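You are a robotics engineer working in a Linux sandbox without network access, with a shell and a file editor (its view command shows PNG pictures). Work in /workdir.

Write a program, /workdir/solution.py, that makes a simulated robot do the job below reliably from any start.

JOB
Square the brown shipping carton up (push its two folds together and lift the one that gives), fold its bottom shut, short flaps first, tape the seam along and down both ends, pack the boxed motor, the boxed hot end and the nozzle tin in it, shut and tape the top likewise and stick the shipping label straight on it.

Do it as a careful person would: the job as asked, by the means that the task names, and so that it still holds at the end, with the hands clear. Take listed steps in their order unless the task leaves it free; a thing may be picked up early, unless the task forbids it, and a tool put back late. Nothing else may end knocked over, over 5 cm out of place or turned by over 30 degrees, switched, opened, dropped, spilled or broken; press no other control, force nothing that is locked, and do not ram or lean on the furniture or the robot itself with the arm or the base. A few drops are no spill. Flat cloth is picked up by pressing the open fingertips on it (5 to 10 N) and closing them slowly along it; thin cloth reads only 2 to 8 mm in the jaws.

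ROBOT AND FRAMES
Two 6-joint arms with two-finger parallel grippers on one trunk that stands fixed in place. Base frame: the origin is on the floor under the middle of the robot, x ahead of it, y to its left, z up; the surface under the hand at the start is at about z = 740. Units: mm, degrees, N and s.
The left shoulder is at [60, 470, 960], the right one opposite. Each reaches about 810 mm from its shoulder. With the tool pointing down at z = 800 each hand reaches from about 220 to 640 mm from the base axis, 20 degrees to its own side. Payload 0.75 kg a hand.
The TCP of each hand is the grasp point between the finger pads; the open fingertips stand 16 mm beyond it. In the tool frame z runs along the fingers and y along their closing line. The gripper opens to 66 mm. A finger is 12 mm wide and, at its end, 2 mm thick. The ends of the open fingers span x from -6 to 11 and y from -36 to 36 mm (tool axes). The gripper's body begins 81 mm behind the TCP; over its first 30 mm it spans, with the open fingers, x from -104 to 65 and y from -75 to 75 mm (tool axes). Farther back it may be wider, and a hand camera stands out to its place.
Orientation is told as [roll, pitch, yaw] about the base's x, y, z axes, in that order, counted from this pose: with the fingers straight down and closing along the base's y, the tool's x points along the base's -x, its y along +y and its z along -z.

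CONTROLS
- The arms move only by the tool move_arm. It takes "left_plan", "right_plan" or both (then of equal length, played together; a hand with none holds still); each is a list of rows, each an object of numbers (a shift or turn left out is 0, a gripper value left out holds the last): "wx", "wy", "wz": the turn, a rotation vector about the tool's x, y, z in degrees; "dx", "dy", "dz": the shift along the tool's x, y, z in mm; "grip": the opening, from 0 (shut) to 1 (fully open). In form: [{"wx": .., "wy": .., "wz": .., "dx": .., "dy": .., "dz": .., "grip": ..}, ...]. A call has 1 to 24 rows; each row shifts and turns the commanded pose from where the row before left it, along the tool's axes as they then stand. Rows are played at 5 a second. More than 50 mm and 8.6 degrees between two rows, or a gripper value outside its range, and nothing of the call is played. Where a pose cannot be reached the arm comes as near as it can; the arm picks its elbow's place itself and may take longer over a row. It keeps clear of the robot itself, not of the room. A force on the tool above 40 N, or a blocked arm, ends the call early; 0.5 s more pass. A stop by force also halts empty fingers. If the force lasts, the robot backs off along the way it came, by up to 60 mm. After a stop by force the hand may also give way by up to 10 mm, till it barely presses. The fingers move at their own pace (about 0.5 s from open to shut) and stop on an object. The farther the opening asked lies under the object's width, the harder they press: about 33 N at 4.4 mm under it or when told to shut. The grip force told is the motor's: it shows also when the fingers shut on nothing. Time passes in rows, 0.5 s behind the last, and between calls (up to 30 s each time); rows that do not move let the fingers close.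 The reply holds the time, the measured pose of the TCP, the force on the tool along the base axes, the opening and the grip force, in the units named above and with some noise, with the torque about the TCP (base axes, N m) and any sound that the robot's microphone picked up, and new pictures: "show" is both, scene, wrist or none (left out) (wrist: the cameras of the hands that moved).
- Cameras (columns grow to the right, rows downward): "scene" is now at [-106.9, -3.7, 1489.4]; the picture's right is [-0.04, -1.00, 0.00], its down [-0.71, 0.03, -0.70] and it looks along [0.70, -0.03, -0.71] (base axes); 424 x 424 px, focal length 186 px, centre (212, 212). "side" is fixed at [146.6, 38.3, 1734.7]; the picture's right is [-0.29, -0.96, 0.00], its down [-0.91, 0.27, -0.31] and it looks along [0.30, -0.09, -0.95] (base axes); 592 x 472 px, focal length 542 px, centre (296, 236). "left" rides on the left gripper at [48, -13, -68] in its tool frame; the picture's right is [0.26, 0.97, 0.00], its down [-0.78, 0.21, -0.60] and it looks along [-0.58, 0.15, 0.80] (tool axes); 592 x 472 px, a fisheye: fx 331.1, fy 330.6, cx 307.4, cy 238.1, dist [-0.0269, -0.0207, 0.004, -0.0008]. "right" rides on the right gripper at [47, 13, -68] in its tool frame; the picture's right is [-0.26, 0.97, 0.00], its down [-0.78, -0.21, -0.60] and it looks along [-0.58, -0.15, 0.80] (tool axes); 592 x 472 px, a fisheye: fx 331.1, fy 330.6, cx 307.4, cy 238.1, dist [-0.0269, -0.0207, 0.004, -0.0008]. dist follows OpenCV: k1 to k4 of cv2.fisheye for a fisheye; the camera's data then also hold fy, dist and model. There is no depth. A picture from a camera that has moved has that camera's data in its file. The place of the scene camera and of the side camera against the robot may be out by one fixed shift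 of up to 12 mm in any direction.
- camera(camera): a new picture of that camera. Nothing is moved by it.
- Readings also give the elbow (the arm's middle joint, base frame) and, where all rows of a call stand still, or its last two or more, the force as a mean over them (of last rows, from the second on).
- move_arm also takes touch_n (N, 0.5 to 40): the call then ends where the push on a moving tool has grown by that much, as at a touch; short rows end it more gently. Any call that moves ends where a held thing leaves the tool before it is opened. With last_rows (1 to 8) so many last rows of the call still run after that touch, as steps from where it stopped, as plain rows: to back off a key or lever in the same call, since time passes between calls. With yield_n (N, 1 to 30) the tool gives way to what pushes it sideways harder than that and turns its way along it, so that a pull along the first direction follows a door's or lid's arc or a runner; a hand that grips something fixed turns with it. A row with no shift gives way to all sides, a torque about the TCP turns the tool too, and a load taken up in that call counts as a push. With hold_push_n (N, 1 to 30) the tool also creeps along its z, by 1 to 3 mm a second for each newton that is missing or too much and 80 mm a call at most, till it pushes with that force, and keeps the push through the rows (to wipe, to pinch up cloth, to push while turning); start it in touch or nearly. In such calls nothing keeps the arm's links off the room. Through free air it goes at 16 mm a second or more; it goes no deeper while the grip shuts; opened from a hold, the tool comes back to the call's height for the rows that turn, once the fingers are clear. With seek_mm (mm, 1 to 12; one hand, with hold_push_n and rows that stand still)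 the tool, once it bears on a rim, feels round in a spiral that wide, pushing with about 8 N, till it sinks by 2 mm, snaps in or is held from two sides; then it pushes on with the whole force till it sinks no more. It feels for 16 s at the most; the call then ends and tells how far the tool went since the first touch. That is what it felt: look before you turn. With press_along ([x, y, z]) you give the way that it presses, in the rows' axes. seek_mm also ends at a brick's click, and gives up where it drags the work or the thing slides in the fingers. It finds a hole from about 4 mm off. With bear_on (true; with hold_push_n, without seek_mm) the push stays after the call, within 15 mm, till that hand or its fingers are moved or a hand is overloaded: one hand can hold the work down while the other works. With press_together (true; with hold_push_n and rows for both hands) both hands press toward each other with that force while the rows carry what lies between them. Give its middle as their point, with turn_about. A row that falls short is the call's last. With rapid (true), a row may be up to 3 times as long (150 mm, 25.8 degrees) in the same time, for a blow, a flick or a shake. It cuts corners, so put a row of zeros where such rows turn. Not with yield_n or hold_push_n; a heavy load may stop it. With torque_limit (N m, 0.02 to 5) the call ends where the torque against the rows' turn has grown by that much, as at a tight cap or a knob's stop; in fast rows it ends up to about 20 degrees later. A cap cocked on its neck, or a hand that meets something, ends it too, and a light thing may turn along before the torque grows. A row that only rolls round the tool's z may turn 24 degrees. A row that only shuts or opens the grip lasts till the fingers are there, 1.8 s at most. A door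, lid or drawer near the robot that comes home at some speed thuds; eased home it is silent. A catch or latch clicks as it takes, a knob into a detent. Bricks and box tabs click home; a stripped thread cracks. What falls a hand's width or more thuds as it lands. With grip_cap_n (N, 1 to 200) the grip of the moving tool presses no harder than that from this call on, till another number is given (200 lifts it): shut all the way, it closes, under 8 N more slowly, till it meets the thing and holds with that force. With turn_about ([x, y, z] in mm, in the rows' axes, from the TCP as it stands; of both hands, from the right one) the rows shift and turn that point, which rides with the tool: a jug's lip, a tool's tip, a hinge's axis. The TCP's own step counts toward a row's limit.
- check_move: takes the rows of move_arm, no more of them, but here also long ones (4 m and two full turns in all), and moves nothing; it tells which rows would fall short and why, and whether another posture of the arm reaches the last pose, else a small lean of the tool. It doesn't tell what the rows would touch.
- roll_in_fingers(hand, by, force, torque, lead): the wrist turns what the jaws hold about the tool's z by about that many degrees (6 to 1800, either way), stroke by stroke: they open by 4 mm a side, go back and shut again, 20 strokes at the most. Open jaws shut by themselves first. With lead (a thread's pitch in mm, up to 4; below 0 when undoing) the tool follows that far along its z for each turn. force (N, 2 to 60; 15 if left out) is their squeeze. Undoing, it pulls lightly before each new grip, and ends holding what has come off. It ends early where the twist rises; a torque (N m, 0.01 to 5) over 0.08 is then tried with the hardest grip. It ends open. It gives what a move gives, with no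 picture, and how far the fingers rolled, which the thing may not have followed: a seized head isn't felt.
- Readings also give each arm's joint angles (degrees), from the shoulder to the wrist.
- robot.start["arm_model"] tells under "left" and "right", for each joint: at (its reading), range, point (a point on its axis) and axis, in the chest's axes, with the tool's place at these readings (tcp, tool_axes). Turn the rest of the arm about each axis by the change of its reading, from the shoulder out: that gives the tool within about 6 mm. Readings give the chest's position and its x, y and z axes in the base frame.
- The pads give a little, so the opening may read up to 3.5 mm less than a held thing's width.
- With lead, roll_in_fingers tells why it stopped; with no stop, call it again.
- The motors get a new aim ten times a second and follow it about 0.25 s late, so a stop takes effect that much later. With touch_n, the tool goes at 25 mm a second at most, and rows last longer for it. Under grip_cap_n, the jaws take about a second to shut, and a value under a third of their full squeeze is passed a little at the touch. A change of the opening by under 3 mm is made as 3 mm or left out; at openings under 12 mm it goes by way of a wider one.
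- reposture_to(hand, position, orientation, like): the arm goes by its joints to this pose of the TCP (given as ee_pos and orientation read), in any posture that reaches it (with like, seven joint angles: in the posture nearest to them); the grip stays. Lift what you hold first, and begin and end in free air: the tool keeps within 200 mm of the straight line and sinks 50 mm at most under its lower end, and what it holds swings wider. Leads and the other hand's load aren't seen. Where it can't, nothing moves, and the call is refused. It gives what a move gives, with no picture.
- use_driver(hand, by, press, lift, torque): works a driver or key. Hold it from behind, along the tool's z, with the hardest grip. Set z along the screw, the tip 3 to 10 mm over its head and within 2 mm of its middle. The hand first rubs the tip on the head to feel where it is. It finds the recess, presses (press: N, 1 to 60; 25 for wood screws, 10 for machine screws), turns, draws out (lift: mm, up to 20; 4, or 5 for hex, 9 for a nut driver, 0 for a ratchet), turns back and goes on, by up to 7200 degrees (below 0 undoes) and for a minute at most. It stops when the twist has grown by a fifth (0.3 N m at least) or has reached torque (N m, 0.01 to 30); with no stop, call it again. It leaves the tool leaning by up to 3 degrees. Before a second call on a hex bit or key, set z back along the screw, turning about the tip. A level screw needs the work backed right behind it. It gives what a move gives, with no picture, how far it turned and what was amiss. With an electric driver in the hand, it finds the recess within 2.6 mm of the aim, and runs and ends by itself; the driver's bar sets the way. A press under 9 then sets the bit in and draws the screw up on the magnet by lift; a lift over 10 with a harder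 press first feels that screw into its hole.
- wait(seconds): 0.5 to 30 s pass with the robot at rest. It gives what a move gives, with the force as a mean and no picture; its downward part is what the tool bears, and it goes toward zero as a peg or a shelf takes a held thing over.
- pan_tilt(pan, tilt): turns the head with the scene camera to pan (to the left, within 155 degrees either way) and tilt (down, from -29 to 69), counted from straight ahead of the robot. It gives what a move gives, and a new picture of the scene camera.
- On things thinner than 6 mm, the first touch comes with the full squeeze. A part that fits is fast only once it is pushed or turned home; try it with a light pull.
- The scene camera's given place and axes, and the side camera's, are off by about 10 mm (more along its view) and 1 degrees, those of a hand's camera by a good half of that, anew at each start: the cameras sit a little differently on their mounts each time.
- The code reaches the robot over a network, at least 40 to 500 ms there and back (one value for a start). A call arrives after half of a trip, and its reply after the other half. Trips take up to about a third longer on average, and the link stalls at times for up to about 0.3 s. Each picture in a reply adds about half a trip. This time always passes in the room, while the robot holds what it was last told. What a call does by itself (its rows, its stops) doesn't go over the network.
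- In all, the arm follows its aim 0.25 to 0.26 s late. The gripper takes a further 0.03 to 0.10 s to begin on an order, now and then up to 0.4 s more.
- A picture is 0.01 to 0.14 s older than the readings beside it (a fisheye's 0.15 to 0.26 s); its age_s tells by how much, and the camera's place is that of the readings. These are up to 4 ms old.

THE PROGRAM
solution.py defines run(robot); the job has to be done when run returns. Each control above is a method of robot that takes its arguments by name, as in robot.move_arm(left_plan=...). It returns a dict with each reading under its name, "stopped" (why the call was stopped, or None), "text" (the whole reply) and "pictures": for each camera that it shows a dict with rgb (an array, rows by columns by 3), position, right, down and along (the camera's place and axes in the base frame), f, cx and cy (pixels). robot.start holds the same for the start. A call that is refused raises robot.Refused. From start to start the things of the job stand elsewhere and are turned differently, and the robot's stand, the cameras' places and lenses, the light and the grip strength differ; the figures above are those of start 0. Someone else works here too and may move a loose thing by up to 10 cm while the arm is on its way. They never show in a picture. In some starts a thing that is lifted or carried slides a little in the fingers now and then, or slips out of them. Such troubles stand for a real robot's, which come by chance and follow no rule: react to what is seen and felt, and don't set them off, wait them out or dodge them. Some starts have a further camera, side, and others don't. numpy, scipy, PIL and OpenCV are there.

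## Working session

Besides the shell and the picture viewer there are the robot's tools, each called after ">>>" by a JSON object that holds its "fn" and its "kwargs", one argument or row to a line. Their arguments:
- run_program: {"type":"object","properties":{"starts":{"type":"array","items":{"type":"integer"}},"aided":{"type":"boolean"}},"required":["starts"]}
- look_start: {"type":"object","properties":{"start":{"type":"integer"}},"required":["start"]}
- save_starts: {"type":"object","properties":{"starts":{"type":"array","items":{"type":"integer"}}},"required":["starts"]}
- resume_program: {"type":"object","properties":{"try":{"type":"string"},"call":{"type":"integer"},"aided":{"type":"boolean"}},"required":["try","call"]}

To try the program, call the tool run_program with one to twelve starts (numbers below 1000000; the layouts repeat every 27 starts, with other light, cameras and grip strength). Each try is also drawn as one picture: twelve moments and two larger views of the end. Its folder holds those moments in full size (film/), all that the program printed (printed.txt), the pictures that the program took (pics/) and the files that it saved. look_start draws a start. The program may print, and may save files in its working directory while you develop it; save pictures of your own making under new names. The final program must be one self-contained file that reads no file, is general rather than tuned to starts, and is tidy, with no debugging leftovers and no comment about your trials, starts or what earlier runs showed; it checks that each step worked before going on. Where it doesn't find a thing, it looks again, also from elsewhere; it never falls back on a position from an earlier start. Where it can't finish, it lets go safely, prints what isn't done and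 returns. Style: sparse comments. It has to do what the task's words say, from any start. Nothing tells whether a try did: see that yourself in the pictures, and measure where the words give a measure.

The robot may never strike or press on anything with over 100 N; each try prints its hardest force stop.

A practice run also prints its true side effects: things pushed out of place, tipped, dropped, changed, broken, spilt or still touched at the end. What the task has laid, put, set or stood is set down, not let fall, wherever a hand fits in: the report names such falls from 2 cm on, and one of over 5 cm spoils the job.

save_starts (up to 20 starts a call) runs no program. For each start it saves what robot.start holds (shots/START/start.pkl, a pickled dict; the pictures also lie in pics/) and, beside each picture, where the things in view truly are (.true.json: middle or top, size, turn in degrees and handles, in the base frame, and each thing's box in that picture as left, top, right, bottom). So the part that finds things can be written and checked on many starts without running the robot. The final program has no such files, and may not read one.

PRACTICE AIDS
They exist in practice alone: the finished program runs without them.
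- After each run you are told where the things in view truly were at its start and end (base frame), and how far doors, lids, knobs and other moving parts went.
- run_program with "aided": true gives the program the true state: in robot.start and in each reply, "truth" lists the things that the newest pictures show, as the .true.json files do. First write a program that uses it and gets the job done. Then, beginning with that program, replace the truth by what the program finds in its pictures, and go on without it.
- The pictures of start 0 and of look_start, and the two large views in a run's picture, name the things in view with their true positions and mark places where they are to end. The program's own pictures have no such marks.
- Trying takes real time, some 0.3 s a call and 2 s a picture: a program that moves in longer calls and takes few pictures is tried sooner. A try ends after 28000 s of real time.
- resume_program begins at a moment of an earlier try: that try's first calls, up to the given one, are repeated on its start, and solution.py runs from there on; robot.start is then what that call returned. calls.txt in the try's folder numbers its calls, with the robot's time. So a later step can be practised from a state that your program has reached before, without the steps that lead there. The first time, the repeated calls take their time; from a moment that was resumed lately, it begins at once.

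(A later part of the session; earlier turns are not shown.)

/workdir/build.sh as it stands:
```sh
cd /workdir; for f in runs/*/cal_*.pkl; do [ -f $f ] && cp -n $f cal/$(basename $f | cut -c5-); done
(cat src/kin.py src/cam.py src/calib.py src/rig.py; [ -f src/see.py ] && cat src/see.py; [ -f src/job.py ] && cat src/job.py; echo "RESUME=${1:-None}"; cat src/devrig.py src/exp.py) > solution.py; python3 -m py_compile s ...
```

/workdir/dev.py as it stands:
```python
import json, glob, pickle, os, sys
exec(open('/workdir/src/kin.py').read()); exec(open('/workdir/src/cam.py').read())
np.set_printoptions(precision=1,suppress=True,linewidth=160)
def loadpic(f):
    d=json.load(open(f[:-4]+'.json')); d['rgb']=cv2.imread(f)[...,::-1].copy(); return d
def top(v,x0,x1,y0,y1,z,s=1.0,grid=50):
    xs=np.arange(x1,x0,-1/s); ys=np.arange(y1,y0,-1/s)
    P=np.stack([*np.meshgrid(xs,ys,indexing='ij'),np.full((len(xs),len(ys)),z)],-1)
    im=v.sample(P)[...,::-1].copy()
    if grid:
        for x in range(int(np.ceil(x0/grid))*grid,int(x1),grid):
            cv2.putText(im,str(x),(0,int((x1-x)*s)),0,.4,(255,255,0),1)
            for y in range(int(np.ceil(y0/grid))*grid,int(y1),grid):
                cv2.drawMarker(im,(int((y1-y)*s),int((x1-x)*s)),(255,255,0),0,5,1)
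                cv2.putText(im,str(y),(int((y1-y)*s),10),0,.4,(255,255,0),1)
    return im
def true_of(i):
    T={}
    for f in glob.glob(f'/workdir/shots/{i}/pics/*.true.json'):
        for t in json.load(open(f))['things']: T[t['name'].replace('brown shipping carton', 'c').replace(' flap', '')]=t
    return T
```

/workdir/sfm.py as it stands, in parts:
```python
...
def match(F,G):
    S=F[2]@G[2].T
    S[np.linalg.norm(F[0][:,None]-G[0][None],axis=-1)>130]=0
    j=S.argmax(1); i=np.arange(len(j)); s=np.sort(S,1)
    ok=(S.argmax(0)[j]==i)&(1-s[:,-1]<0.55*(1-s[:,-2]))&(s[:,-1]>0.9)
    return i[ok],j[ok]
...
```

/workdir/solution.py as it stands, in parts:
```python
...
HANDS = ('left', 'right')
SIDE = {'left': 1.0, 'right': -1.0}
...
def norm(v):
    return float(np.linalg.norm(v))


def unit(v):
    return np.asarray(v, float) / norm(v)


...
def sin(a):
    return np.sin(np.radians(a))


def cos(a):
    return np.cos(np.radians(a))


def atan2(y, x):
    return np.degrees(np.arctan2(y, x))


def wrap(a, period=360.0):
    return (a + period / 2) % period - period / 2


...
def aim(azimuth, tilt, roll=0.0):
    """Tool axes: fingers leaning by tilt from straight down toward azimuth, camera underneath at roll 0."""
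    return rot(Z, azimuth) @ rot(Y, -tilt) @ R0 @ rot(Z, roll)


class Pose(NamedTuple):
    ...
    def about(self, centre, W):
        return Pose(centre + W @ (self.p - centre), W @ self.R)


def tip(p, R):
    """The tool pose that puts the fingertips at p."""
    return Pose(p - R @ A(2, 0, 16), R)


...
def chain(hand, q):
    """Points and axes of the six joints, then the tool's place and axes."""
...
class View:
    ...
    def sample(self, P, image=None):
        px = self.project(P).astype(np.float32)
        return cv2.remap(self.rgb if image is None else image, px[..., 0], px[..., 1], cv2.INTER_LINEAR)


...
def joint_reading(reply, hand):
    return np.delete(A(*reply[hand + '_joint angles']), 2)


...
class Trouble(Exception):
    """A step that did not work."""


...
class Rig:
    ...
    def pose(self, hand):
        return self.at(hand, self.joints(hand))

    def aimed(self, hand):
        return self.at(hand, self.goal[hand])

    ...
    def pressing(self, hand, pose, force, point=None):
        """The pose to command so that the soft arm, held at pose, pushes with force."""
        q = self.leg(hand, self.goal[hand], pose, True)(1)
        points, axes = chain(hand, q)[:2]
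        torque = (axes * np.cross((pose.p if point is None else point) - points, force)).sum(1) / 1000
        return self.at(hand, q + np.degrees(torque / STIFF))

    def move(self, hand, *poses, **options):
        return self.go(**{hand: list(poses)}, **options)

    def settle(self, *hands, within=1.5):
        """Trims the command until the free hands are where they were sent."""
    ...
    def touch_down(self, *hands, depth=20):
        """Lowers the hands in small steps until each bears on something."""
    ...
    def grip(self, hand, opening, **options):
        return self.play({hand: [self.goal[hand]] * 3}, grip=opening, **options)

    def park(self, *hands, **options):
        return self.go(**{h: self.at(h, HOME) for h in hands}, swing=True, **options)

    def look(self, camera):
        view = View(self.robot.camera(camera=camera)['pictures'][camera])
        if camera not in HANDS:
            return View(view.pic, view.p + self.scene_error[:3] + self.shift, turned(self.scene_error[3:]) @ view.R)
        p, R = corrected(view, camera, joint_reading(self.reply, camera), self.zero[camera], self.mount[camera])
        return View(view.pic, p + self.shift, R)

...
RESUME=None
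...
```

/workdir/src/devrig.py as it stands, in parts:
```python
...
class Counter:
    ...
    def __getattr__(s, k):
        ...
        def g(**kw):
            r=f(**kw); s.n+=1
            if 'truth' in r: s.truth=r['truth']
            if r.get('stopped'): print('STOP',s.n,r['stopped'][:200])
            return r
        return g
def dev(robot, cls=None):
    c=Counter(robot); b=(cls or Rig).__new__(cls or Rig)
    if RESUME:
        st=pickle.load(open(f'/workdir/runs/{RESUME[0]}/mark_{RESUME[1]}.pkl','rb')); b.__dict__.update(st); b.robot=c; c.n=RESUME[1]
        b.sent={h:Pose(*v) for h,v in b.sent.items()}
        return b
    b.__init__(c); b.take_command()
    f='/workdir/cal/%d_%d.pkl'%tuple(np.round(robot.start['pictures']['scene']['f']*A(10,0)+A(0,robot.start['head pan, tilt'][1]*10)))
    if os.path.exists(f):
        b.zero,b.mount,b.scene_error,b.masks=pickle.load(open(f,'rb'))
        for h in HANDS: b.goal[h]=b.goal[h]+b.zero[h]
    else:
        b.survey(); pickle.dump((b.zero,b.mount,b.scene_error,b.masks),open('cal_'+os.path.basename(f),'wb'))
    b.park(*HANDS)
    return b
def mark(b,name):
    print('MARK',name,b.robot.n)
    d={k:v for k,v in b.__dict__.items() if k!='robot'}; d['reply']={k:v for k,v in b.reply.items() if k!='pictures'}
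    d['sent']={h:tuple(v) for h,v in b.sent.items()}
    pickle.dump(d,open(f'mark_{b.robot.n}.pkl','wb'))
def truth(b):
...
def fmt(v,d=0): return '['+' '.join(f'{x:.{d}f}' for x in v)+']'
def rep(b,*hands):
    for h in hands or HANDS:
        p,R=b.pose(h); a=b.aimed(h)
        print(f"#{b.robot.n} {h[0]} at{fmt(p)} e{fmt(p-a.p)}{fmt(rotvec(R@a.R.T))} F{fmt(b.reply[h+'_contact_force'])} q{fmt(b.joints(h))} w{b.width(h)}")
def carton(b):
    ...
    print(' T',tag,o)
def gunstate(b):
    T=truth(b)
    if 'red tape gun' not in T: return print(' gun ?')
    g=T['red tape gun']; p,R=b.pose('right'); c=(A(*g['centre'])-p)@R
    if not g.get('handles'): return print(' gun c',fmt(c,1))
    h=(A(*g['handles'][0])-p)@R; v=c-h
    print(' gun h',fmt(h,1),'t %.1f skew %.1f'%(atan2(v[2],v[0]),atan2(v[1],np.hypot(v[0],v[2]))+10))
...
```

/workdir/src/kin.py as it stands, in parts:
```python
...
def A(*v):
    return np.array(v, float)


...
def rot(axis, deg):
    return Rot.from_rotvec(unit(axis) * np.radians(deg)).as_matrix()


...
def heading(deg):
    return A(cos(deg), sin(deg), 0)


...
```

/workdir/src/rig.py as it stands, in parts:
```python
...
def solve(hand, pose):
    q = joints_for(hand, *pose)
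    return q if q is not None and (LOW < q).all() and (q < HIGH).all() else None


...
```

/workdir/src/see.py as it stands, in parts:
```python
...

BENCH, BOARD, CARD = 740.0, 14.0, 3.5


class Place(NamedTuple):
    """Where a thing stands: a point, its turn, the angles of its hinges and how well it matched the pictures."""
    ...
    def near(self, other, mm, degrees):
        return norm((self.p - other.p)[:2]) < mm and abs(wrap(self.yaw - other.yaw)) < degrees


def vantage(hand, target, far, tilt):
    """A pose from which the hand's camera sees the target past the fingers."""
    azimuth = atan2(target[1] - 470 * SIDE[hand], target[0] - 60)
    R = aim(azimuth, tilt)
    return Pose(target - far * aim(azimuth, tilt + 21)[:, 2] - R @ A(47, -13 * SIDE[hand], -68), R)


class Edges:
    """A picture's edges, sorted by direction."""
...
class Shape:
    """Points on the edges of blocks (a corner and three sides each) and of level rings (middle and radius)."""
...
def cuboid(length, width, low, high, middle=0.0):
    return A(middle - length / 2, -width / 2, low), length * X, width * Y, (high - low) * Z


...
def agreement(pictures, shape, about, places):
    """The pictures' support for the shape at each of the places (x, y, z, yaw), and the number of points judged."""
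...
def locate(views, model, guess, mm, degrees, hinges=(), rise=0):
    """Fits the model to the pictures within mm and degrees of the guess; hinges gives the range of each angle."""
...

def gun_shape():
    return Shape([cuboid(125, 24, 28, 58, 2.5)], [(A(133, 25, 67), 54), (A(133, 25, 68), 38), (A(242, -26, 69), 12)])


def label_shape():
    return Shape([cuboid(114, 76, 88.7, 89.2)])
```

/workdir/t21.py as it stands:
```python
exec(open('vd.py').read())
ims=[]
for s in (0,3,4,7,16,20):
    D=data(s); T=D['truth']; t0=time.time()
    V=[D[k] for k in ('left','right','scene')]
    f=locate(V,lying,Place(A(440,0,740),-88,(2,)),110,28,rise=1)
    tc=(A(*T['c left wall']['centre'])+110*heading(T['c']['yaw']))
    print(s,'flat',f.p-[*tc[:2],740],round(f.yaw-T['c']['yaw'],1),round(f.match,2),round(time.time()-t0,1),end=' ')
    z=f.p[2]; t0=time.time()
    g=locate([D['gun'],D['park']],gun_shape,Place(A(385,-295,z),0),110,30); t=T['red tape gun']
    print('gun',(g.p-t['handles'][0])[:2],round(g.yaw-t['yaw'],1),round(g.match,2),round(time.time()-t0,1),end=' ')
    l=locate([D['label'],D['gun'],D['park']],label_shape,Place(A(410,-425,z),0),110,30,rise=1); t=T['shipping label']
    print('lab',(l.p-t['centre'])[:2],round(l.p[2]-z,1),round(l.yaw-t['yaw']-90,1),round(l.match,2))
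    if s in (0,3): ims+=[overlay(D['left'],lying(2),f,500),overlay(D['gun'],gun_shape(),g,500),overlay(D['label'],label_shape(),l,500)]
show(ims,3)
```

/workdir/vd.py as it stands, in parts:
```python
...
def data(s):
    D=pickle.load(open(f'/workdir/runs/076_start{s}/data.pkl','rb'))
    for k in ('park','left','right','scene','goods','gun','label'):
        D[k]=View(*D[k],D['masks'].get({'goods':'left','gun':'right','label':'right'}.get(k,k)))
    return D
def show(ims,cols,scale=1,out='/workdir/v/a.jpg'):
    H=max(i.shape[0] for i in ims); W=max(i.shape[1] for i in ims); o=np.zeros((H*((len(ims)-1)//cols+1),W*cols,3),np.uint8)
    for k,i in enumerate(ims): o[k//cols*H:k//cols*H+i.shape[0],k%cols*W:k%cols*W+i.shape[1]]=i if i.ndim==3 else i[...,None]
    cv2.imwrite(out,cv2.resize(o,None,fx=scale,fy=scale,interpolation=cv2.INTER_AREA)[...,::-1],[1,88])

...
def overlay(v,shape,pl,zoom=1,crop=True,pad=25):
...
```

View /workdir/v/a.jpg

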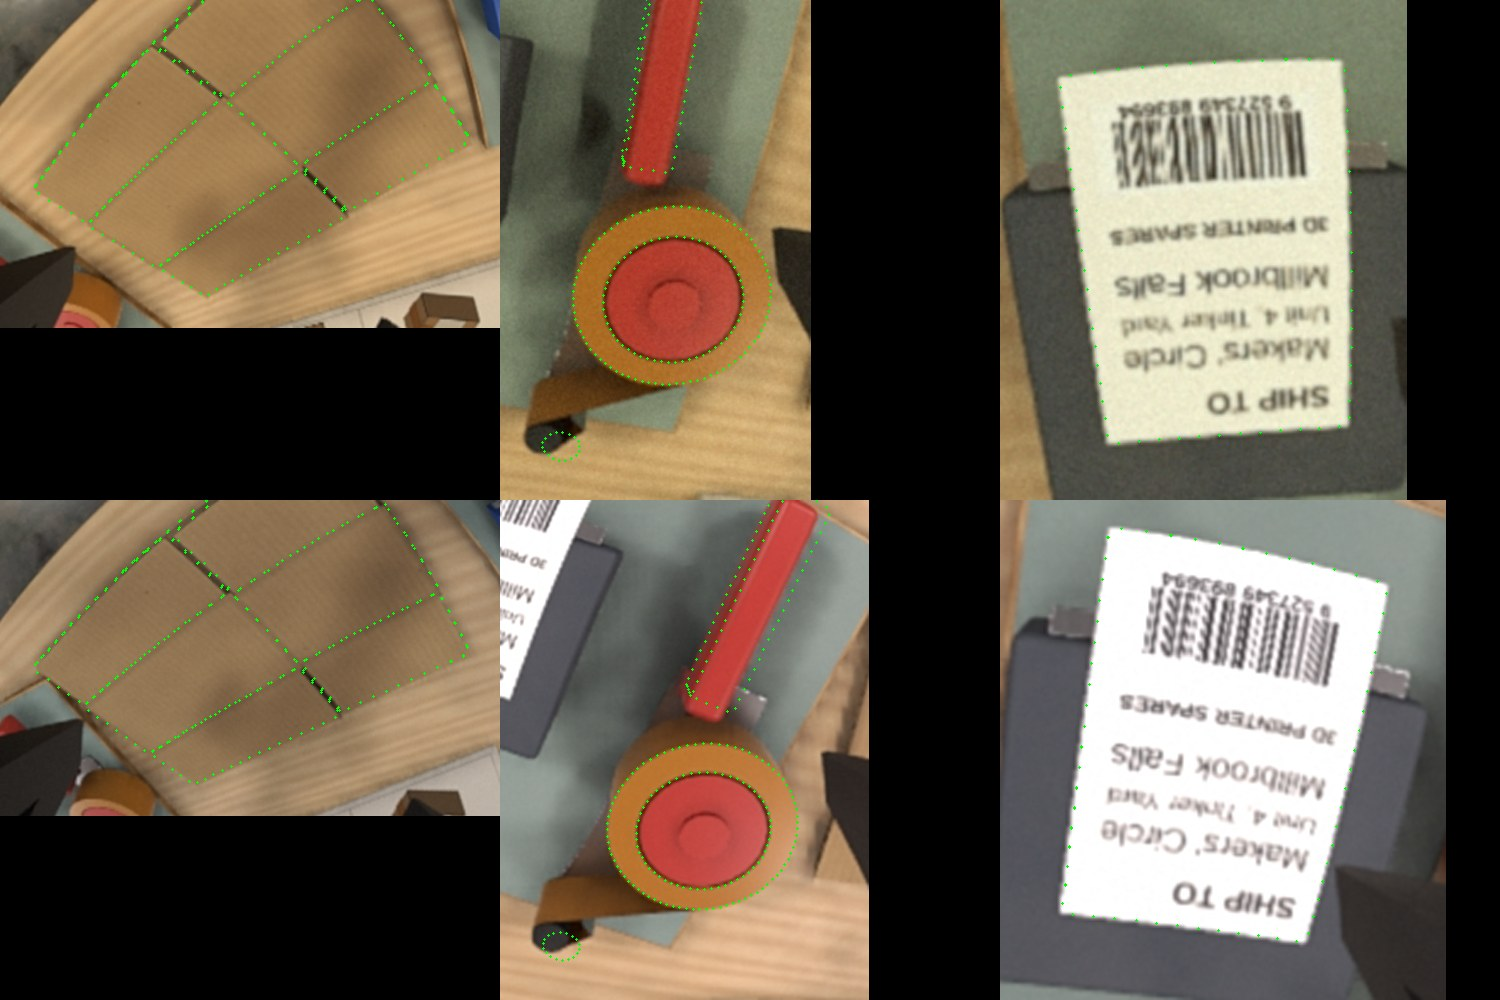

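```bash
cd /workdir && cat > t22.py <<'E'
exec(open('vd.py').read())
S=[]
for s,dy in ((0,1.1),(3,.1),(4,-.6),(7,.2),(16,.4),(20,-.4)):
    D=data(s); T=D['truth']; t=T['red tape gun']
    z=locate([D['label'],D['gun']],label_shape,Place(A(*T['shipping label']['centre'][:2],740),T['shipping label']['yaw']+90),10,3,rise=1).p[2]-.5
    g=locate([D['gun'],D['label']],lambda:Shape([],[(A(0,0,67),54),(A(0,0,67),38)]),Place(A(*t['handles'][0][:2],z)+rot(Z,t['yaw'])@A(133,25,0),t['yaw']+dy),10,0)
    S.append(([(Edges(D[k]),1) for k in ('gun','label','right')],np.append(g.p,g.yaw),D))
def shape(p):
    x0,x1,y,w,lo,hi,rx,ry,rz,rr,R1,z1,R2,z2=p
    return Shape([(A(x0,y-w/2,lo),(x1-x0)*X,w*Y,(hi-lo)*Z)],[(A(0,0,z1),R1),(A(0,0,z2),R2),(A(rx,ry,rz),rr)],spacing=3)
p=A(-193,-62,-25,22,28,58,105,-58,69,10,54,67,38,67)
f=lambda p: sum(agreement(e,shape(p),x,x[None])[0][0] for e,x,_ in S)
for st in (1.5,1,.5):
    for k in range(len(p)):
        c=[p+np.eye(len(p))[k]*st*d for d in range(-5,6)]; p=max(c,key=f)
    print(p,f(p))
show([overlay(D['gun'],shape(p),Place(x[:3],x[3]),500) for e,x,D in S[:4]],4)
E
python3 t22.py
```

```text
[-197.5  -62.   -26.5   20.5   28.    58.   103.5  -59.5   69.    11.5   54.    67.    36.5   67. ] 2969.4656265352487
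[-197.5  -60.   -26.5   20.5   28.    58.   103.5  -60.5   69.    11.5   54.    67.    37.5   67. ] 3002.311534870833
[-197.5  -60.   -26.5   20.5   28.5   58.   103.5  -60.    68.5   11.5   54.    67.    37.5   67. ] 3008.1554948832286
```

View /workdir/v/a.jpg

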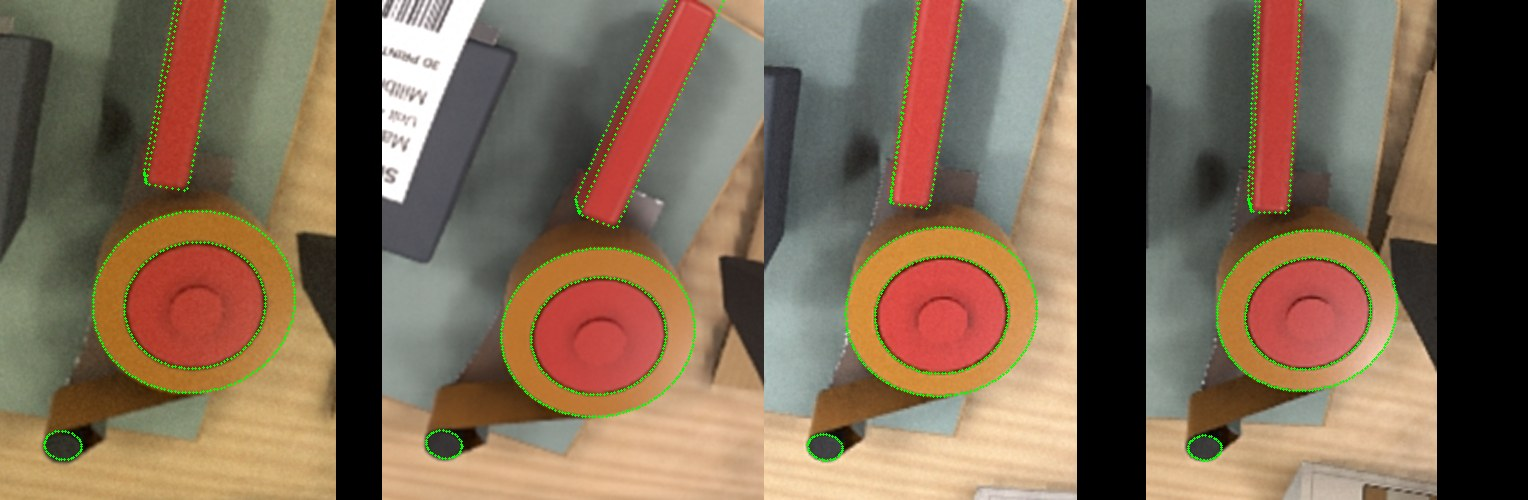

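```bash
cd /workdir
python3 - <<'E'
exec(open('dev.py').read())
for s in range(27):
    T=true_of(s); o=[]
    for n,k in (('packing tool board',1),('order board',-1)):
        t=T.get(n)
        if not t: o.append(None); continue
        u=heading(t['yaw']); v=np.cross(Z,u); L,W=t['size'][:2]
        e=A(*t['centre'])-k*u*L/2
        o.append(np.round([(e-v*W/2)[:2],(e+v*W/2)[:2]]).astype(int).tolist())
    print(s,*o)
E
```

```text
0 None [[284, 280], [560, 232]]
1 [[302, -272], [626, -209]] [[285, 236], [565, 240]]
2 None [[298, 339], [558, 234]]
3 None [[319, 217], [593, 275]]
4 None [[340, 288], [620, 274]]
5 [[316, -255], [646, -243]] [[328, 223], [599, 296]]
6 [[298, -193], [628, -205]] [[287, 285], [567, 281]]
7 None [[278, 296], [554, 248]]
8 None [[333, 287], [610, 248]]
9 None [[325, 231], [604, 255]]
10 None [[293, 256], [572, 280]]
11 [[351, -222], [680, -251]] [[346, 218], [619, 281]]
12 [[315, -213], [643, -248]] [[280, 279], [558, 250]]
13 None [[254, 251], [531, 212]]
14 [[313, -237], [640, -191]] [[287, 245], [567, 245]]
15 None [[327, 276], [607, 266]]
16 None [[347, 228], [624, 267]]
17 None [[325, 298], [603, 269]]
18 None [[339, 245], [619, 255]]
19 None [[308, 261], [588, 257]]
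20 [[327, -226], [654, -272]] [[373, 233], [635, 333]]
21 None [[302, 258], [581, 234]]
22 None [[316, 334], [571, 221]]
23 None [[291, 301], [568, 257]]
24 None [[302, 327], [570, 245]]
25 None [[350, 227], [624, 285]]
26 None [[324, 333], [584, 228]]
```

```bash
cd /workdir && python3 - <<'E'
s=open('src/see.py').read()
s=s[:s.index('def gun_shape')]+'''def gun_shape():
    return Shape([cuboid(137, 21, 28, 58, 2)], [(A(130.5, 26.5, 67), 54), (A(130.5, 26.5, 67), 37.5), (ROLLER + 25.5 * Z, 11.5)])


def held_gun_shape():
    """The gun about the place of the grip, with the jaws' closing line as z."""
    shape, W = gun_shape(), rot(X, -90).T
    shape.blocks[:, 0] -= HANDLE
    shape.blocks, shape.P, shape.T = shape.blocks @ W, (shape.P - HANDLE) @ W, shape.T @ W
    return shape


def label_shape():
    return Shape([cuboid(114, 76, -0.3, 0.2)])


class Good(NamedTuple):
    name: str
    size: tuple
    colour: tuple
    lean: float
    spot: tuple

    def shape(self):
        length, width, height = self.size
        return Shape([cuboid(length, width, 0, height)]) if length > width else Shape(rings=[(height * Z, width / 2)])


def patch(middle, along, across, step=2):
    """A grid of points about the middle, reaching as far as the two vectors either way."""
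    a, b = (np.linspace(-1, 1, int(2 * norm(v) / step) + 1) for v in (along, across))
    return middle + a[:, None, None] * along + b[:, None] * across


def spot_good(views, good, middle, reach):
    """Finds one of the goods by its colour, then by its edges."""
    P = patch(middle + good.size[2] * Z, reach * X, reach * Y)
    light = np.log(views[0].sample(P).astype(np.float32) + 15)
    seen = views[0].sample(P, views[0].mask) > 250
    like = cv2.blur((light - np.median(light[seen], axis=0)) @ A(*good.colour) * seen, (21, 21))
    like = cv2.GaussianBlur(like, (0, 0), 4)
    best = P[np.unravel_index(like.argmax(), like.shape)] - good.size[2] * Z
    found = locate(views, good.shape, Place(best, -80), 28, 90 * (good.size[0] > good.size[1]))
    return found if like.max() > 0.15 else found._replace(match=0)
'''
s=s.replace("BENCH, BOARD, CARD = 740.0, 14.0, 3.5\n","BENCH, BOARD, CARD = 740.0, 14.0, 3.5\nHANDLE, ROLLER = A(48, 0, 43), A(234, -33.5, 43)\n")
open('src/see.py','w').write(s)
E
cat > src/job.py <<'E'


# ---------------------------------------------------------------- the job

FLAT, STRAIGHT, SLANTED = Place(A(520, 15, BENCH), -90), Place(A(410, 15, BENCH), -90), Place(A(410, -40, BENCH), -45)
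GOODS = (Good('boxed motor', (72, 50, 42), (-0.3, 1, 0.3), 12, (-12, -40)),
         Good('boxed hot end', (96, 48, 30), (-0.5, 0, 0.5), 12, (-12, 40)),
         Good('nozzle tin', (53, 53, 24), (1, -0.7, -0.3), 32, (68, 0)))
SKEW, FLAP = (80, 100), (-6, 110)


def blade(c, s, turn, depth, z, tilt=57, width=66):
    """The pose with the lower fingertip at depth past the near edge of the lying carton."""
    R = aim(c.yaw + 90 + turn, tilt, -90)
    return Pose(c.at(s, depth - 126, z) - R @ A(2.5, width / 2 + 3, 16), R)


def between(a, b, t):
    return Place(a.p + (b.p - a.p) * t, a.yaw + wrap(b.yaw - a.yaw) * t)


class Job(Rig):
    def __init__(self, robot):
        super().__init__(robot)
        self.carton, self.model = Place(A(440, 0, BENCH), -88, (2,)), lying

    def both(self, pose, *steps, **options):
        return self.go(**{h: [pose(h, *step) for step in steps] for h in HANDS}, **options)

    def find(self, what, hands, target, far, tilt, fit, least):
        """Looks at the target, again from elsewhere if need be, until the fit is good."""
        for k, aside in enumerate((0 * X, A(30, 50, 30), A(-20, -50, 40))):
            self.go(**{h: vantage(h, target + aside, far, tilt) for h in hands}, swing=True, rest=2, grip=1)
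            found = fit([self.look(camera) for camera in (*hands, 'scene')], k)
            if found.match > least:
                return found
        raise Trouble(f'the {what} was not found')

    def watch(self, *hinges, rise=0):
        middle = np.clip(self.carton.p, A(390, -40, 0), A(470, 40, 0)) + (750 if len(self.carton.angles) == 1 else 850) * Z
        self.carton = self.find('carton', HANDS, middle, 390, 20, lambda views, k: locate(
            views, self.model, self.carton, 120 + 30 * k, 28 + 20 * k, hinges, rise), 0.25)

    def watch_standing(self):
        self.watch(SKEW, FLAP, FLAP, FLAP, FLAP)

    def repeat(self, step, done, tries=3):
        for _ in range(tries):
            if done():
                return
            step()
        if not done():
            raise Trouble(step.__name__.replace('_', ' ') + ' did not work')

    @property
    def top(self):
        return 179.5 if self.model is upside_down else 108.0

    # ------------------------------------------------------------ squaring up

    def level(self):
        self.watch(rise=1)
        self.shift = (BENCH - self.carton.p[2]) * Z
        self.carton = self.carton._replace(p=self.carton.p + self.shift)

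    def slide_flat(self):
        def press(hand, c, z, force=0):
            s, height = (-160, 8) if hand == 'left' else (105, 12)
            return self.pressing(hand, tip(c.at(s, -20, height + z), aim(-40 * SIDE[hand], 10)), -force * Z)

        c = self.carton
        self.both(press, (c, 80), swing=True, grip=0)
        self.both(press, (c, 12))
        self.both(press, (c, 0, 8), speed=8)
        self.both(press, (between(c, FLAT, 0.5), 0, 8), (FLAT, 0, 8), speed=14)
        self.both(press, (FLAT, 90))
        self.carton = FLAT._replace(angles=c.angles)
        self.watch()

    def take_back_flap(self):
        """The left hand pins the lowest layer while the right works a finger under the top one and pinches it."""
        c, s, turn = self.carton, dict(left=-75, right=95), dict(left=-25, right=10)

        def edge(hand, depth, z, tilt=57, slide=0, width=66):
            return blade(c, s[hand] + slide, turn[hand], depth, z + floor[hand], tilt, width)

        floor = dict(left=0, right=0)
        self.both(edge, (-18, 70, 45), swing=True, grip=1)
        self.both(edge, (-18, 8))
        self.settle(*HANDS)
        if not self.touch_down(*HANDS, depth=27):
            raise Trouble('the bench was not felt')
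        floor = {h: self.pose(h).p[2] + self.pose(h).R[2] @ A(2.5, 36, 16) - BENCH for h in HANDS}
        print(floor)
        self.go(left=edge('left', -12, 6.5), right=edge('right', -12, 2), speed=6)
        self.settle(*HANDS, within=1.2)
        self.move('left', edge('left', 7, 6.5), edge('left', 9, 3), edge('left', 10, -6), speed=5)
        self.move('right', *[edge('right', *step) for step in ((7, 1.5), (9, 9), (11, 20, 66))], speed=5)
        self.move('right', *[edge('right', 17 + 7 * k, 20, 68, 5 if k % 2 else -30) for k in range(4)], speed=12)
        self.move('right', edge('right', 42, 45, 75, 5, 3), grip=0, speed=8, rest=3)
        return 1.2 < self.width('right') < 5

    def open_tube(self):
        """Pushes the left fold toward the right one while that side is lifted, and stands the tube up."""
        c = Place(self.carton.at(0, 12), self.carton.yaw + 3)

        def push(a, force=4, gap=0):
            way, out = c.along * cos(a) + Z * sin(a), Z * cos(a) - c.along * sin(a)
            point = c.at(-35 - 150 * cos(a), -20, CARD) + 35 * way + (CARD + gap) * out
            return self.pressing('left', tip(point, aim(c.yaw, 14 + 0.42 * a, -90)), -force * out)

        def lift(a):
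            return blade(self.carton, 100, 10, 42, max(45, 3 + 150 * sin(a)), min(90, 70 + a / 2), 3)

        self.move('left', blade(c, -80, -25, -30, 10), blade(c, -120, -25, -40, 90, 45), speed=20)
        self.move('left', push(10, 0, 100), swing=True, grip=0)
        self.move('left', push(10, 0, 40))
        angles = range(20, 91, 10)
        self.go(left=[push(a) for a in angles], right=[lift(a) for a in angles], speed=12)
        self.move('left', push(70, 0), push(45, 0), push(30, 0, 40), push(20, 0, 150), speed=20)
        self.park('left')
        start, end = self.aimed('right'), A(425, -80, BENCH + 249)
        path = []
        for k in (0, 15, 30, 45, 60, 75, 90):
            p = start.p + (end - start.p) * k / 90
            path.append(Pose(A(*p[:2], BENCH + 25 + 249 * sin(k) + 150 * cos(k)), rot(c.along, -k) @ start.R))
        self.move('right', *path, speed=20)
        down = Pose(end, path[-1].R)
        self.move('right', down - 6 * Z, speed=8)
        self.grip('right', 0.5)
        self.move('right', down.about(end, rot(heading(45), -0) @ rot(heading(-45), 15)) + 45 * Z, speed=15)
        self.move('right', self.aimed('right') + A(-50, -70, 30))
        self.model = upside_down
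        self.carton = Place(A(*end[:2], BENCH) - 25 * c.along - 75 * heading(c.yaw + 50), c.yaw, (50, 0, 0, 0, 0))
        self.watch((25, 100))

    def corner(self, hand, c, skew, folds, gap=0, force=0, rise=0):
        """The pose with open fingers astride an upright edge: one of the two folds, or one of the other two."""
        k, slant = SIDE[hand], (1 if folds else -1) * heading(c.yaw + skew)
        half, inward = (skew if folds else 180 - skew) / 2, k * unit(c.along + slant)
        reach = k * (110 * c.along + 75 * slant)
        point = c.p - reach + inward * ((25 * cos(half) - CARD) / sin(half) - 3 - gap) + (self.top - 38 + rise) * Z
        return self.pressing(hand, tip(point, aim(atan2(inward[1], inward[0]), 58)), force * unit(reach), point)

    def push_folds_together(self):
        c, skew = self.carton, self.carton.angles[0]

        def at(a, *more):
            return (Place(STRAIGHT.p, -54 - a / 2), a, True, *more)

        self.both(self.corner, (c, skew, True, 55, 0, 130), swing=True, grip=0.76)
        self.both(self.corner, (c, skew, True, 55))
        self.both(self.corner, (c, skew, True, 0, 1), at(skew + 10, 0, 2), speed=14)
        self.both(self.corner, *[at(a, 0, a / 22) for a in np.linspace(skew + 15, 133, 7)], speed=12, rest=2)
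        self.both(self.corner, at(115, 0, 2), at(95), at(75), at(75, 50), speed=16)
        self.both(self.corner, at(75, 50, 0, 130))
        self.carton = at(80)[0]._replace(angles=(80, *c.angles[1:]))
        self.watch((40, 105))

    def turn_to(self, goal):
        def turn_carton():
            c, skew = self.carton, self.carton.angles[0]
            self.both(self.corner, (c, skew, False, 45, 0, 130), swing=True, grip=0.76)
            self.both(self.corner, (c, skew, False, 45))
            self.both(self.corner, *[(between(c, goal, t), skew, False, 0, 1.5) for t in np.linspace(0, 1, 5)], speed=14)
            self.both(self.corner, (goal, skew, False, 45), speed=20)
            self.both(self.corner, (goal, skew, False, 45, 0, 130))
            self.carton = goal._replace(angles=c.angles)
            self.watch_standing()

        self.repeat(turn_carton, lambda: self.carton.near(goal, 18, 6))

    # ------------------------------------------------------------ folding

    def fold_short_flaps(self):
        """Both at once, and far enough in that they spring back no higher than level."""
        c, skew = self.carton, self.carton.angles[0]

        def on_flap(hand, f, r, t):
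            out = -SIDE[hand] * c.along
            return c.at(0, t, self.top - 7) + 110 * out + r * (Z * cos(f) - out * sin(f)), out

        def with_pad(hand, f, force=0, rise=0):
            point, out = on_flap(hand, f, 58, 0.8 * (skew - 90) * SIDE[hand])
            face, R = out * cos(f) + Z * sin(f), rot(c.across, -25 * SIDE[hand]) @ aim(c.yaw + 90, 10)
            return self.pressing(hand, tip(point + CARD * face + rise * Z - 15 * SIDE[hand] * R[:, 1], R), -force * face)

        def with_tip(hand, f, rise=0):
            R = rot(c.across, -SIDE[hand] * max(0, 150 - f) / 4) @ aim(c.yaw + 90, 15)
            return tip(on_flap(hand, f, 42, 15)[0] + rise * Z, R)

        if min(c.angles[2::2]) < 40:
            self.both(with_pad, (-10, 0, 75), swing=True, grip=0.45)
            self.both(with_pad, (-10, 0, 30))
            self.settle(*HANDS, within=3)
            self.both(with_pad, (-10,), *[(f, min(5, f / 5)) for f in range(0, 91, 15)], speed=9)
            self.both(with_pad, (65,), (40,), (40, 0, 60), speed=20)
        self.both(with_tip, (55, 80), swing=True, grip=0)
        self.both(with_tip, (55, 15))
        self.both(with_tip, *[(f, -5) for f in (70, 85, 100, 115, 130)], (150,), (170,), speed=8, rest=2)
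        self.both(with_tip, (150,), (120,), (90,), (55, 20), (55, 85), speed=25)
        self.carton = c._replace(angles=(90, c.angles[1], 92, c.angles[3], 92))
        self.watch((40, 120), FLAP, FLAP, FLAP, FLAP)

    def fold_long_flaps(self):
        c = self.carton

        def push(hand, f, rise=0):
            out = SIDE[hand] * c.across
            point = c.at(-SIDE[hand] * f / 12, 0, self.top) + 75 * out + 62 * (Z * cos(f) - out * sin(f))
            return tip(point + 5 * (out * cos(f) + Z * sin(f)) + rise * Z, aim(c.yaw + 55 - 95 * SIDE[hand], 45, 180))

        self.both(push, (-20, 70), swing=True, grip=0)
        self.both(push, (-20,))
        self.both(push, *[(f,) for f in range(0, 106, 15)], speed=8, rest=2)
        self.both(push, (75,), (45,), (30, 75), speed=20)
        self.carton = c._replace(angles=(c.angles[0], 53, c.angles[2], 53, c.angles[4]))
        self.watch_standing()

    def fold_shut(self):
        self.repeat(self.fold_short_flaps, lambda: min(self.carton.angles[2::2]) > 82)
        self.turn_to(SLANTED)
        self.repeat(self.fold_long_flaps, lambda: min(self.carton.angles[1::2]) > 42)
        self.turn_to(SLANTED)
E
python3 - <<'E'
s=open('src/devrig.py').read()
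s=s[:s.index('def gunstate')]+'''_locate=locate; DEV=[]
def locate(views,model,guess,*a,**k):
    t=time.process_time(); f=_locate(views,model,guess,*a,**k); b=DEV[0]
    pickle.dump(([(v.pic,v.p,v.R,v.mask) for v in views],model.__name__,tuple(guess),a,k,tuple(f),b.robot.truth),open(f'loc_{b.robot.n}.pkl','wb'))
    print(f'#{b.robot.n} SEE {model.__name__[:7]} {fmt(f.p)} {f.yaw:.0f} {fmt(f.angles)} m{f.match:.2f}',end='')
    if guess.angles and b.robot.truth: st(b)
    else: print()
    return f
def trace(b,*hands):
    go=type(b).go
    def g(s,**k):
        r=go(s,**k); hs=[h for h in hands if h in k]
        if hs: rep(s,*hs)
        st(s,s.robot.n); return r
    type(b).go=g
def run(robot):
    b=dev(robot,globals().get('Job')); DEV.append(b)
    try: exp(b)
    finally: mark(b,'end')
'''
s=s.replace("""        st=pickle.load(open(f'/workdir/runs/{RESUME[0]}/mark_{RESUME[1]}.pkl','rb')); b.__dict__.update(st); b.robot=c; c.n=RESUME[1]
        b.sent={h:Pose(*v) for h,v in b.sent.items()}
""","""        b.__init__(c); st=pickle.load(open(f'/workdir/runs/{RESUME[0]}/mark_{RESUME[1]}.pkl','rb')); b.__dict__.update(thaw(st)); b.robot=c; c.n=RESUME[1]
""")
s=s.replace("""    d['sent']={h:tuple(v) for h,v in b.sent.items()}
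    pickle.dump(d,""","""    pickle.dump(freeze(d),""")
s=s.replace("def dev(robot","""def freeze(v):
    if isinstance(v,dict): return {k:freeze(x) for k,x in v.items()}
    if isinstance(v,(Pose,Place)): return ('@',type(v).__name__,tuple(v))
    return ('@',v.__name__,None) if callable(v) else v
def thaw(v):
    if isinstance(v,dict): return {k:thaw(x) for k,x in v.items()}
    if isinstance(v,tuple) and len(v)==3 and isinstance(v[0],str) and v[0]=='@': return globals()[v[1]](*v[2]) if v[2] else globals()[v[1]]
    return v
def dev(robot""",1)
s=s.replace("r['stopped'][:200]","r['stopped'][:75]")
open('src/devrig.py','w').write(s)
E
cat > dry.py <<'E'
import sys, os, pickle, numpy as np, traceback
os.makedirs('/tmp/dry',exist_ok=True); os.chdir('/tmp/dry'); sys.path.insert(0,'/workdir')
import solution as S
start=pickle.load(open('/workdir/shots/0/start.pkl','rb'))
class Fake:
    Refused=Exception; start=start
    def camera(s,camera): return start
    def wait(s,**k): return start
    def reposture_to(s,**k): return start
def play(self,paths,grip=None,show=None,**o):
    who=[f'{f.name}:{f.lineno}' for f in traceback.extract_stack() if f.name not in('go','both','move','play','grip','park','g')][-1]
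    for h,qs in paths.items():
        bad=[]
        for q in qs:
            pts=S.chain(h,q)[0]; w=pts[3]
            if (w[0]<230 and w[2]<861) or q[2]<28 or abs(q[4])<12 or np.abs(q-self.goal[h]).max()>25 or max(abs(q[3]),abs(q[5]))>162 or q[1]>65: bad.append((S.fmt(w),S.fmt(q)))
            self.goal[h]=q
        if bad: print('WARN',who,h,len(bad),*bad[len(bad)//2])
        self.reply=dict(self.reply); self.reply[h+'_joint angles']=np.insert(q-self.zero[h],2,0)
        if len(sys.argv)>1 and sys.argv[1] in who: print(who,h,S.fmt(self.aimed(h).p),S.fmt(q))
    return True
S.locate=lambda v,m,g,*a,**k:g._replace(match=1)
S.Rig.touch_down=lambda *a,**k:True
S.Rig.play=play; S.Rig.settle=S.st=S.rep=S.mark=S.trace=lambda *a,**k:None
if os.path.exists('/workdir/dry_extra.py'): exec(open('/workdir/dry_extra.py').read())
S.run(Fake()); print('dry ok')
E
cat > src/exp.py <<'E'
def exp(b):
    b.level(); b.repeat(b.slide_flat,lambda:b.carton.near(FLAT,15,5)); mark(b,'flat')
    trace(b)
    print(b.take_back_flap(),b.width('right')); mark(b,'pinched')
    b.open_tube(); mark(b,'stood')
    b.repeat(b.push_folds_together,lambda:b.carton.angles[0]>72,2); mark(b,'square')
    b.fold_shut()
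E
sh build.sh; python3 dry.py
```

```text
WARN take_back_flap:775 left 1 [262 146 988] [58 24 113 -83 23 -162]
WARN take_back_flap:776 left 1 [246 154 943] [60 30 117 -112 28 -132]
{'left': np.float64(8.012921548215331), 'right': np.float64(8.013404883034696)}
False 66.1
WARN open_tube:806 right 10 [224 -120 841] [65 48 107 -121 72 69]
WARN push_folds_together:839 left 3 [207 317 1063] [46 -13 145 125 16 -135]Traceback (most recent call last):
  File "/workdir/dry.py", line 26, in <module>
    S.run(Fake()); print('dry ok')
    ~~~~~^^^^^^^^
  File "/workdir/solution.py", line 1003, in run
    try: exp(b)
         ~~~^^^
  File "/workdir/solution.py", line 1010, in exp
    b.repeat(b.push_folds_together,lambda:b.carton.angles[0]>72,2); mark(b,'square')
    ~~~~~~~~^^^^^^^^^^^^^^^^^^^^^^^^^^^^^^^^^^^^^^^^^^^^^^^^^^^^^^
  File "/workdir/solution.py", line 738, in repeat
    step()
    ~~~~^^
  File "/workdir/solution.py", line 840, in push_folds_together
    self.both(self.corner, (c, skew, True, 0, 1), at(skew + 10, 0, 2), speed=14)
    ~~~~~~~~~^^^^^^^^^^^^^^^^^^^^^^^^^^^^^^^^^^^^^^^^^^^^^^^^^^^^^^^^^^^^^^^^^^^
  File "/workdir/solution.py", line 715, in both
    return self.go(**{h: [pose(h, *step) for step in steps] for h in HANDS}, **options)
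                          ~~~~^^^^^^^^^^
  File "/workdir/solution.py", line 830, in corner
    return self.pressing(hand, tip(point, aim(atan2(inward[1], inward[0]), 58)), force * unit(reach), point)
           ~~~~~~~~~~~~~^^^^^^^^^^^^^^^^^^^^^^^^^^^^^^^^^^^^^^^^^^^^^^^^^^^^^^^^^^^^^^^^^^^^^^^^^^^^^^^^^^^^
  File "/workdir/solution.py", line 400, in pressing
    q = self.leg(hand, self.goal[hand], pose, True)(1)
        ~~~~~~~~^^^^^^^^^^^^^^^^^^^^^^^^^^^^^^^^^^^
  File "/workdir/solution.py", line 392, in leg
    q1 = reach(pose)
  File "/workdir/solution.py", line 388, in reach
    raise Trouble(f'the {hand} hand cannot reach {target.p.round()}')
solution.Trouble: the left hand cannot reach [342. 138. 892.]
```

```bash
cd /workdir && cat > ed.py <<'E'
import re
def sub(a,b,f='job'):
    p=f'/workdir/src/{f}.py'; s=open(p).read(); assert s.count(a)==1,(s.count(a),a); open(p,'w').write(s.replace(a,b))
def put(code,f='job'):
    """replace (or append) a def by name"""
    p=f'/workdir/src/{f}.py'; s=open(p).read(); code=code.strip('\n')
    m=re.match(r'( *)(def|class) (\w+)',code); ind,name=m[1],m[3]
    m=re.search(rf'^{ind}(def|class) {name}\b.*\n((?:{ind} .*)?\n)*',s,re.M)
    if m: old=m[0].rstrip('\n'); s=s[:m.start()]+code+s[m.start()+len(old):]
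    else: s=s.rstrip('\n')+('\n\n' if ind else '\n\n\n')+code+'\n'
    open(p,'w').write(s)
E
python3 - <<'E'
from ed import *
put('''
    def corner(self, hand, c, skew, folds, gap=0, force=0, rise=0):
        """The pose with open fingers astride an upright edge: one of the two folds, or one of the other two."""
        a, b = SIDE[hand] * c.along, SIDE[hand] * (1 if folds else -1) * heading(c.yaw + skew)
        azimuth = atan2(*(a + b)[1::-1])
        azimuth += np.clip(wrap(-90 * SIDE[hand] - azimuth), -20, 20)
        spans = np.abs(np.linalg.solve(np.column_stack([a, b])[:2], 50 * heading(azimuth + 90)[:2]))
        point = c.p + (spans / 2 - CARD / sin(skew) - A(110, 75)) @ [a, b] - (3 + gap) * heading(azimuth)
        point[2] += self.top - 38 + rise
        return self.pressing(hand, tip(point, aim(azimuth, 58)), force * unit(110 * a + 75 * b), point)
''')
sub("rot(heading(45), -0) @ rot(heading(-45), 15)","rot(heading(-45), 15)")
E
sh build.sh; python3 dry.py 2>&1 | grep -v '^ *[~^]' | tail -20
```

```text
WARN take_back_flap:775 left 1 [262 146 988] [58 24 113 -83 23 -162]
WARN take_back_flap:776 left 1 [246 154 943] [60 30 117 -112 28 -132]
{'left': np.float64(8.012921548215331), 'right': np.float64(8.013404883034696)}
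False 66.1
WARN open_tube:806 right 10 [224 -120 841] [65 48 107 -121 72 69]
WARN turn_carton:853 right 3 [236 -285 1063] [47 -5 137 127 15 -136]
WARN turn_carton:854 right 3 [247 -265 998] [48 10 136 153 26 -163]
dry ok
```

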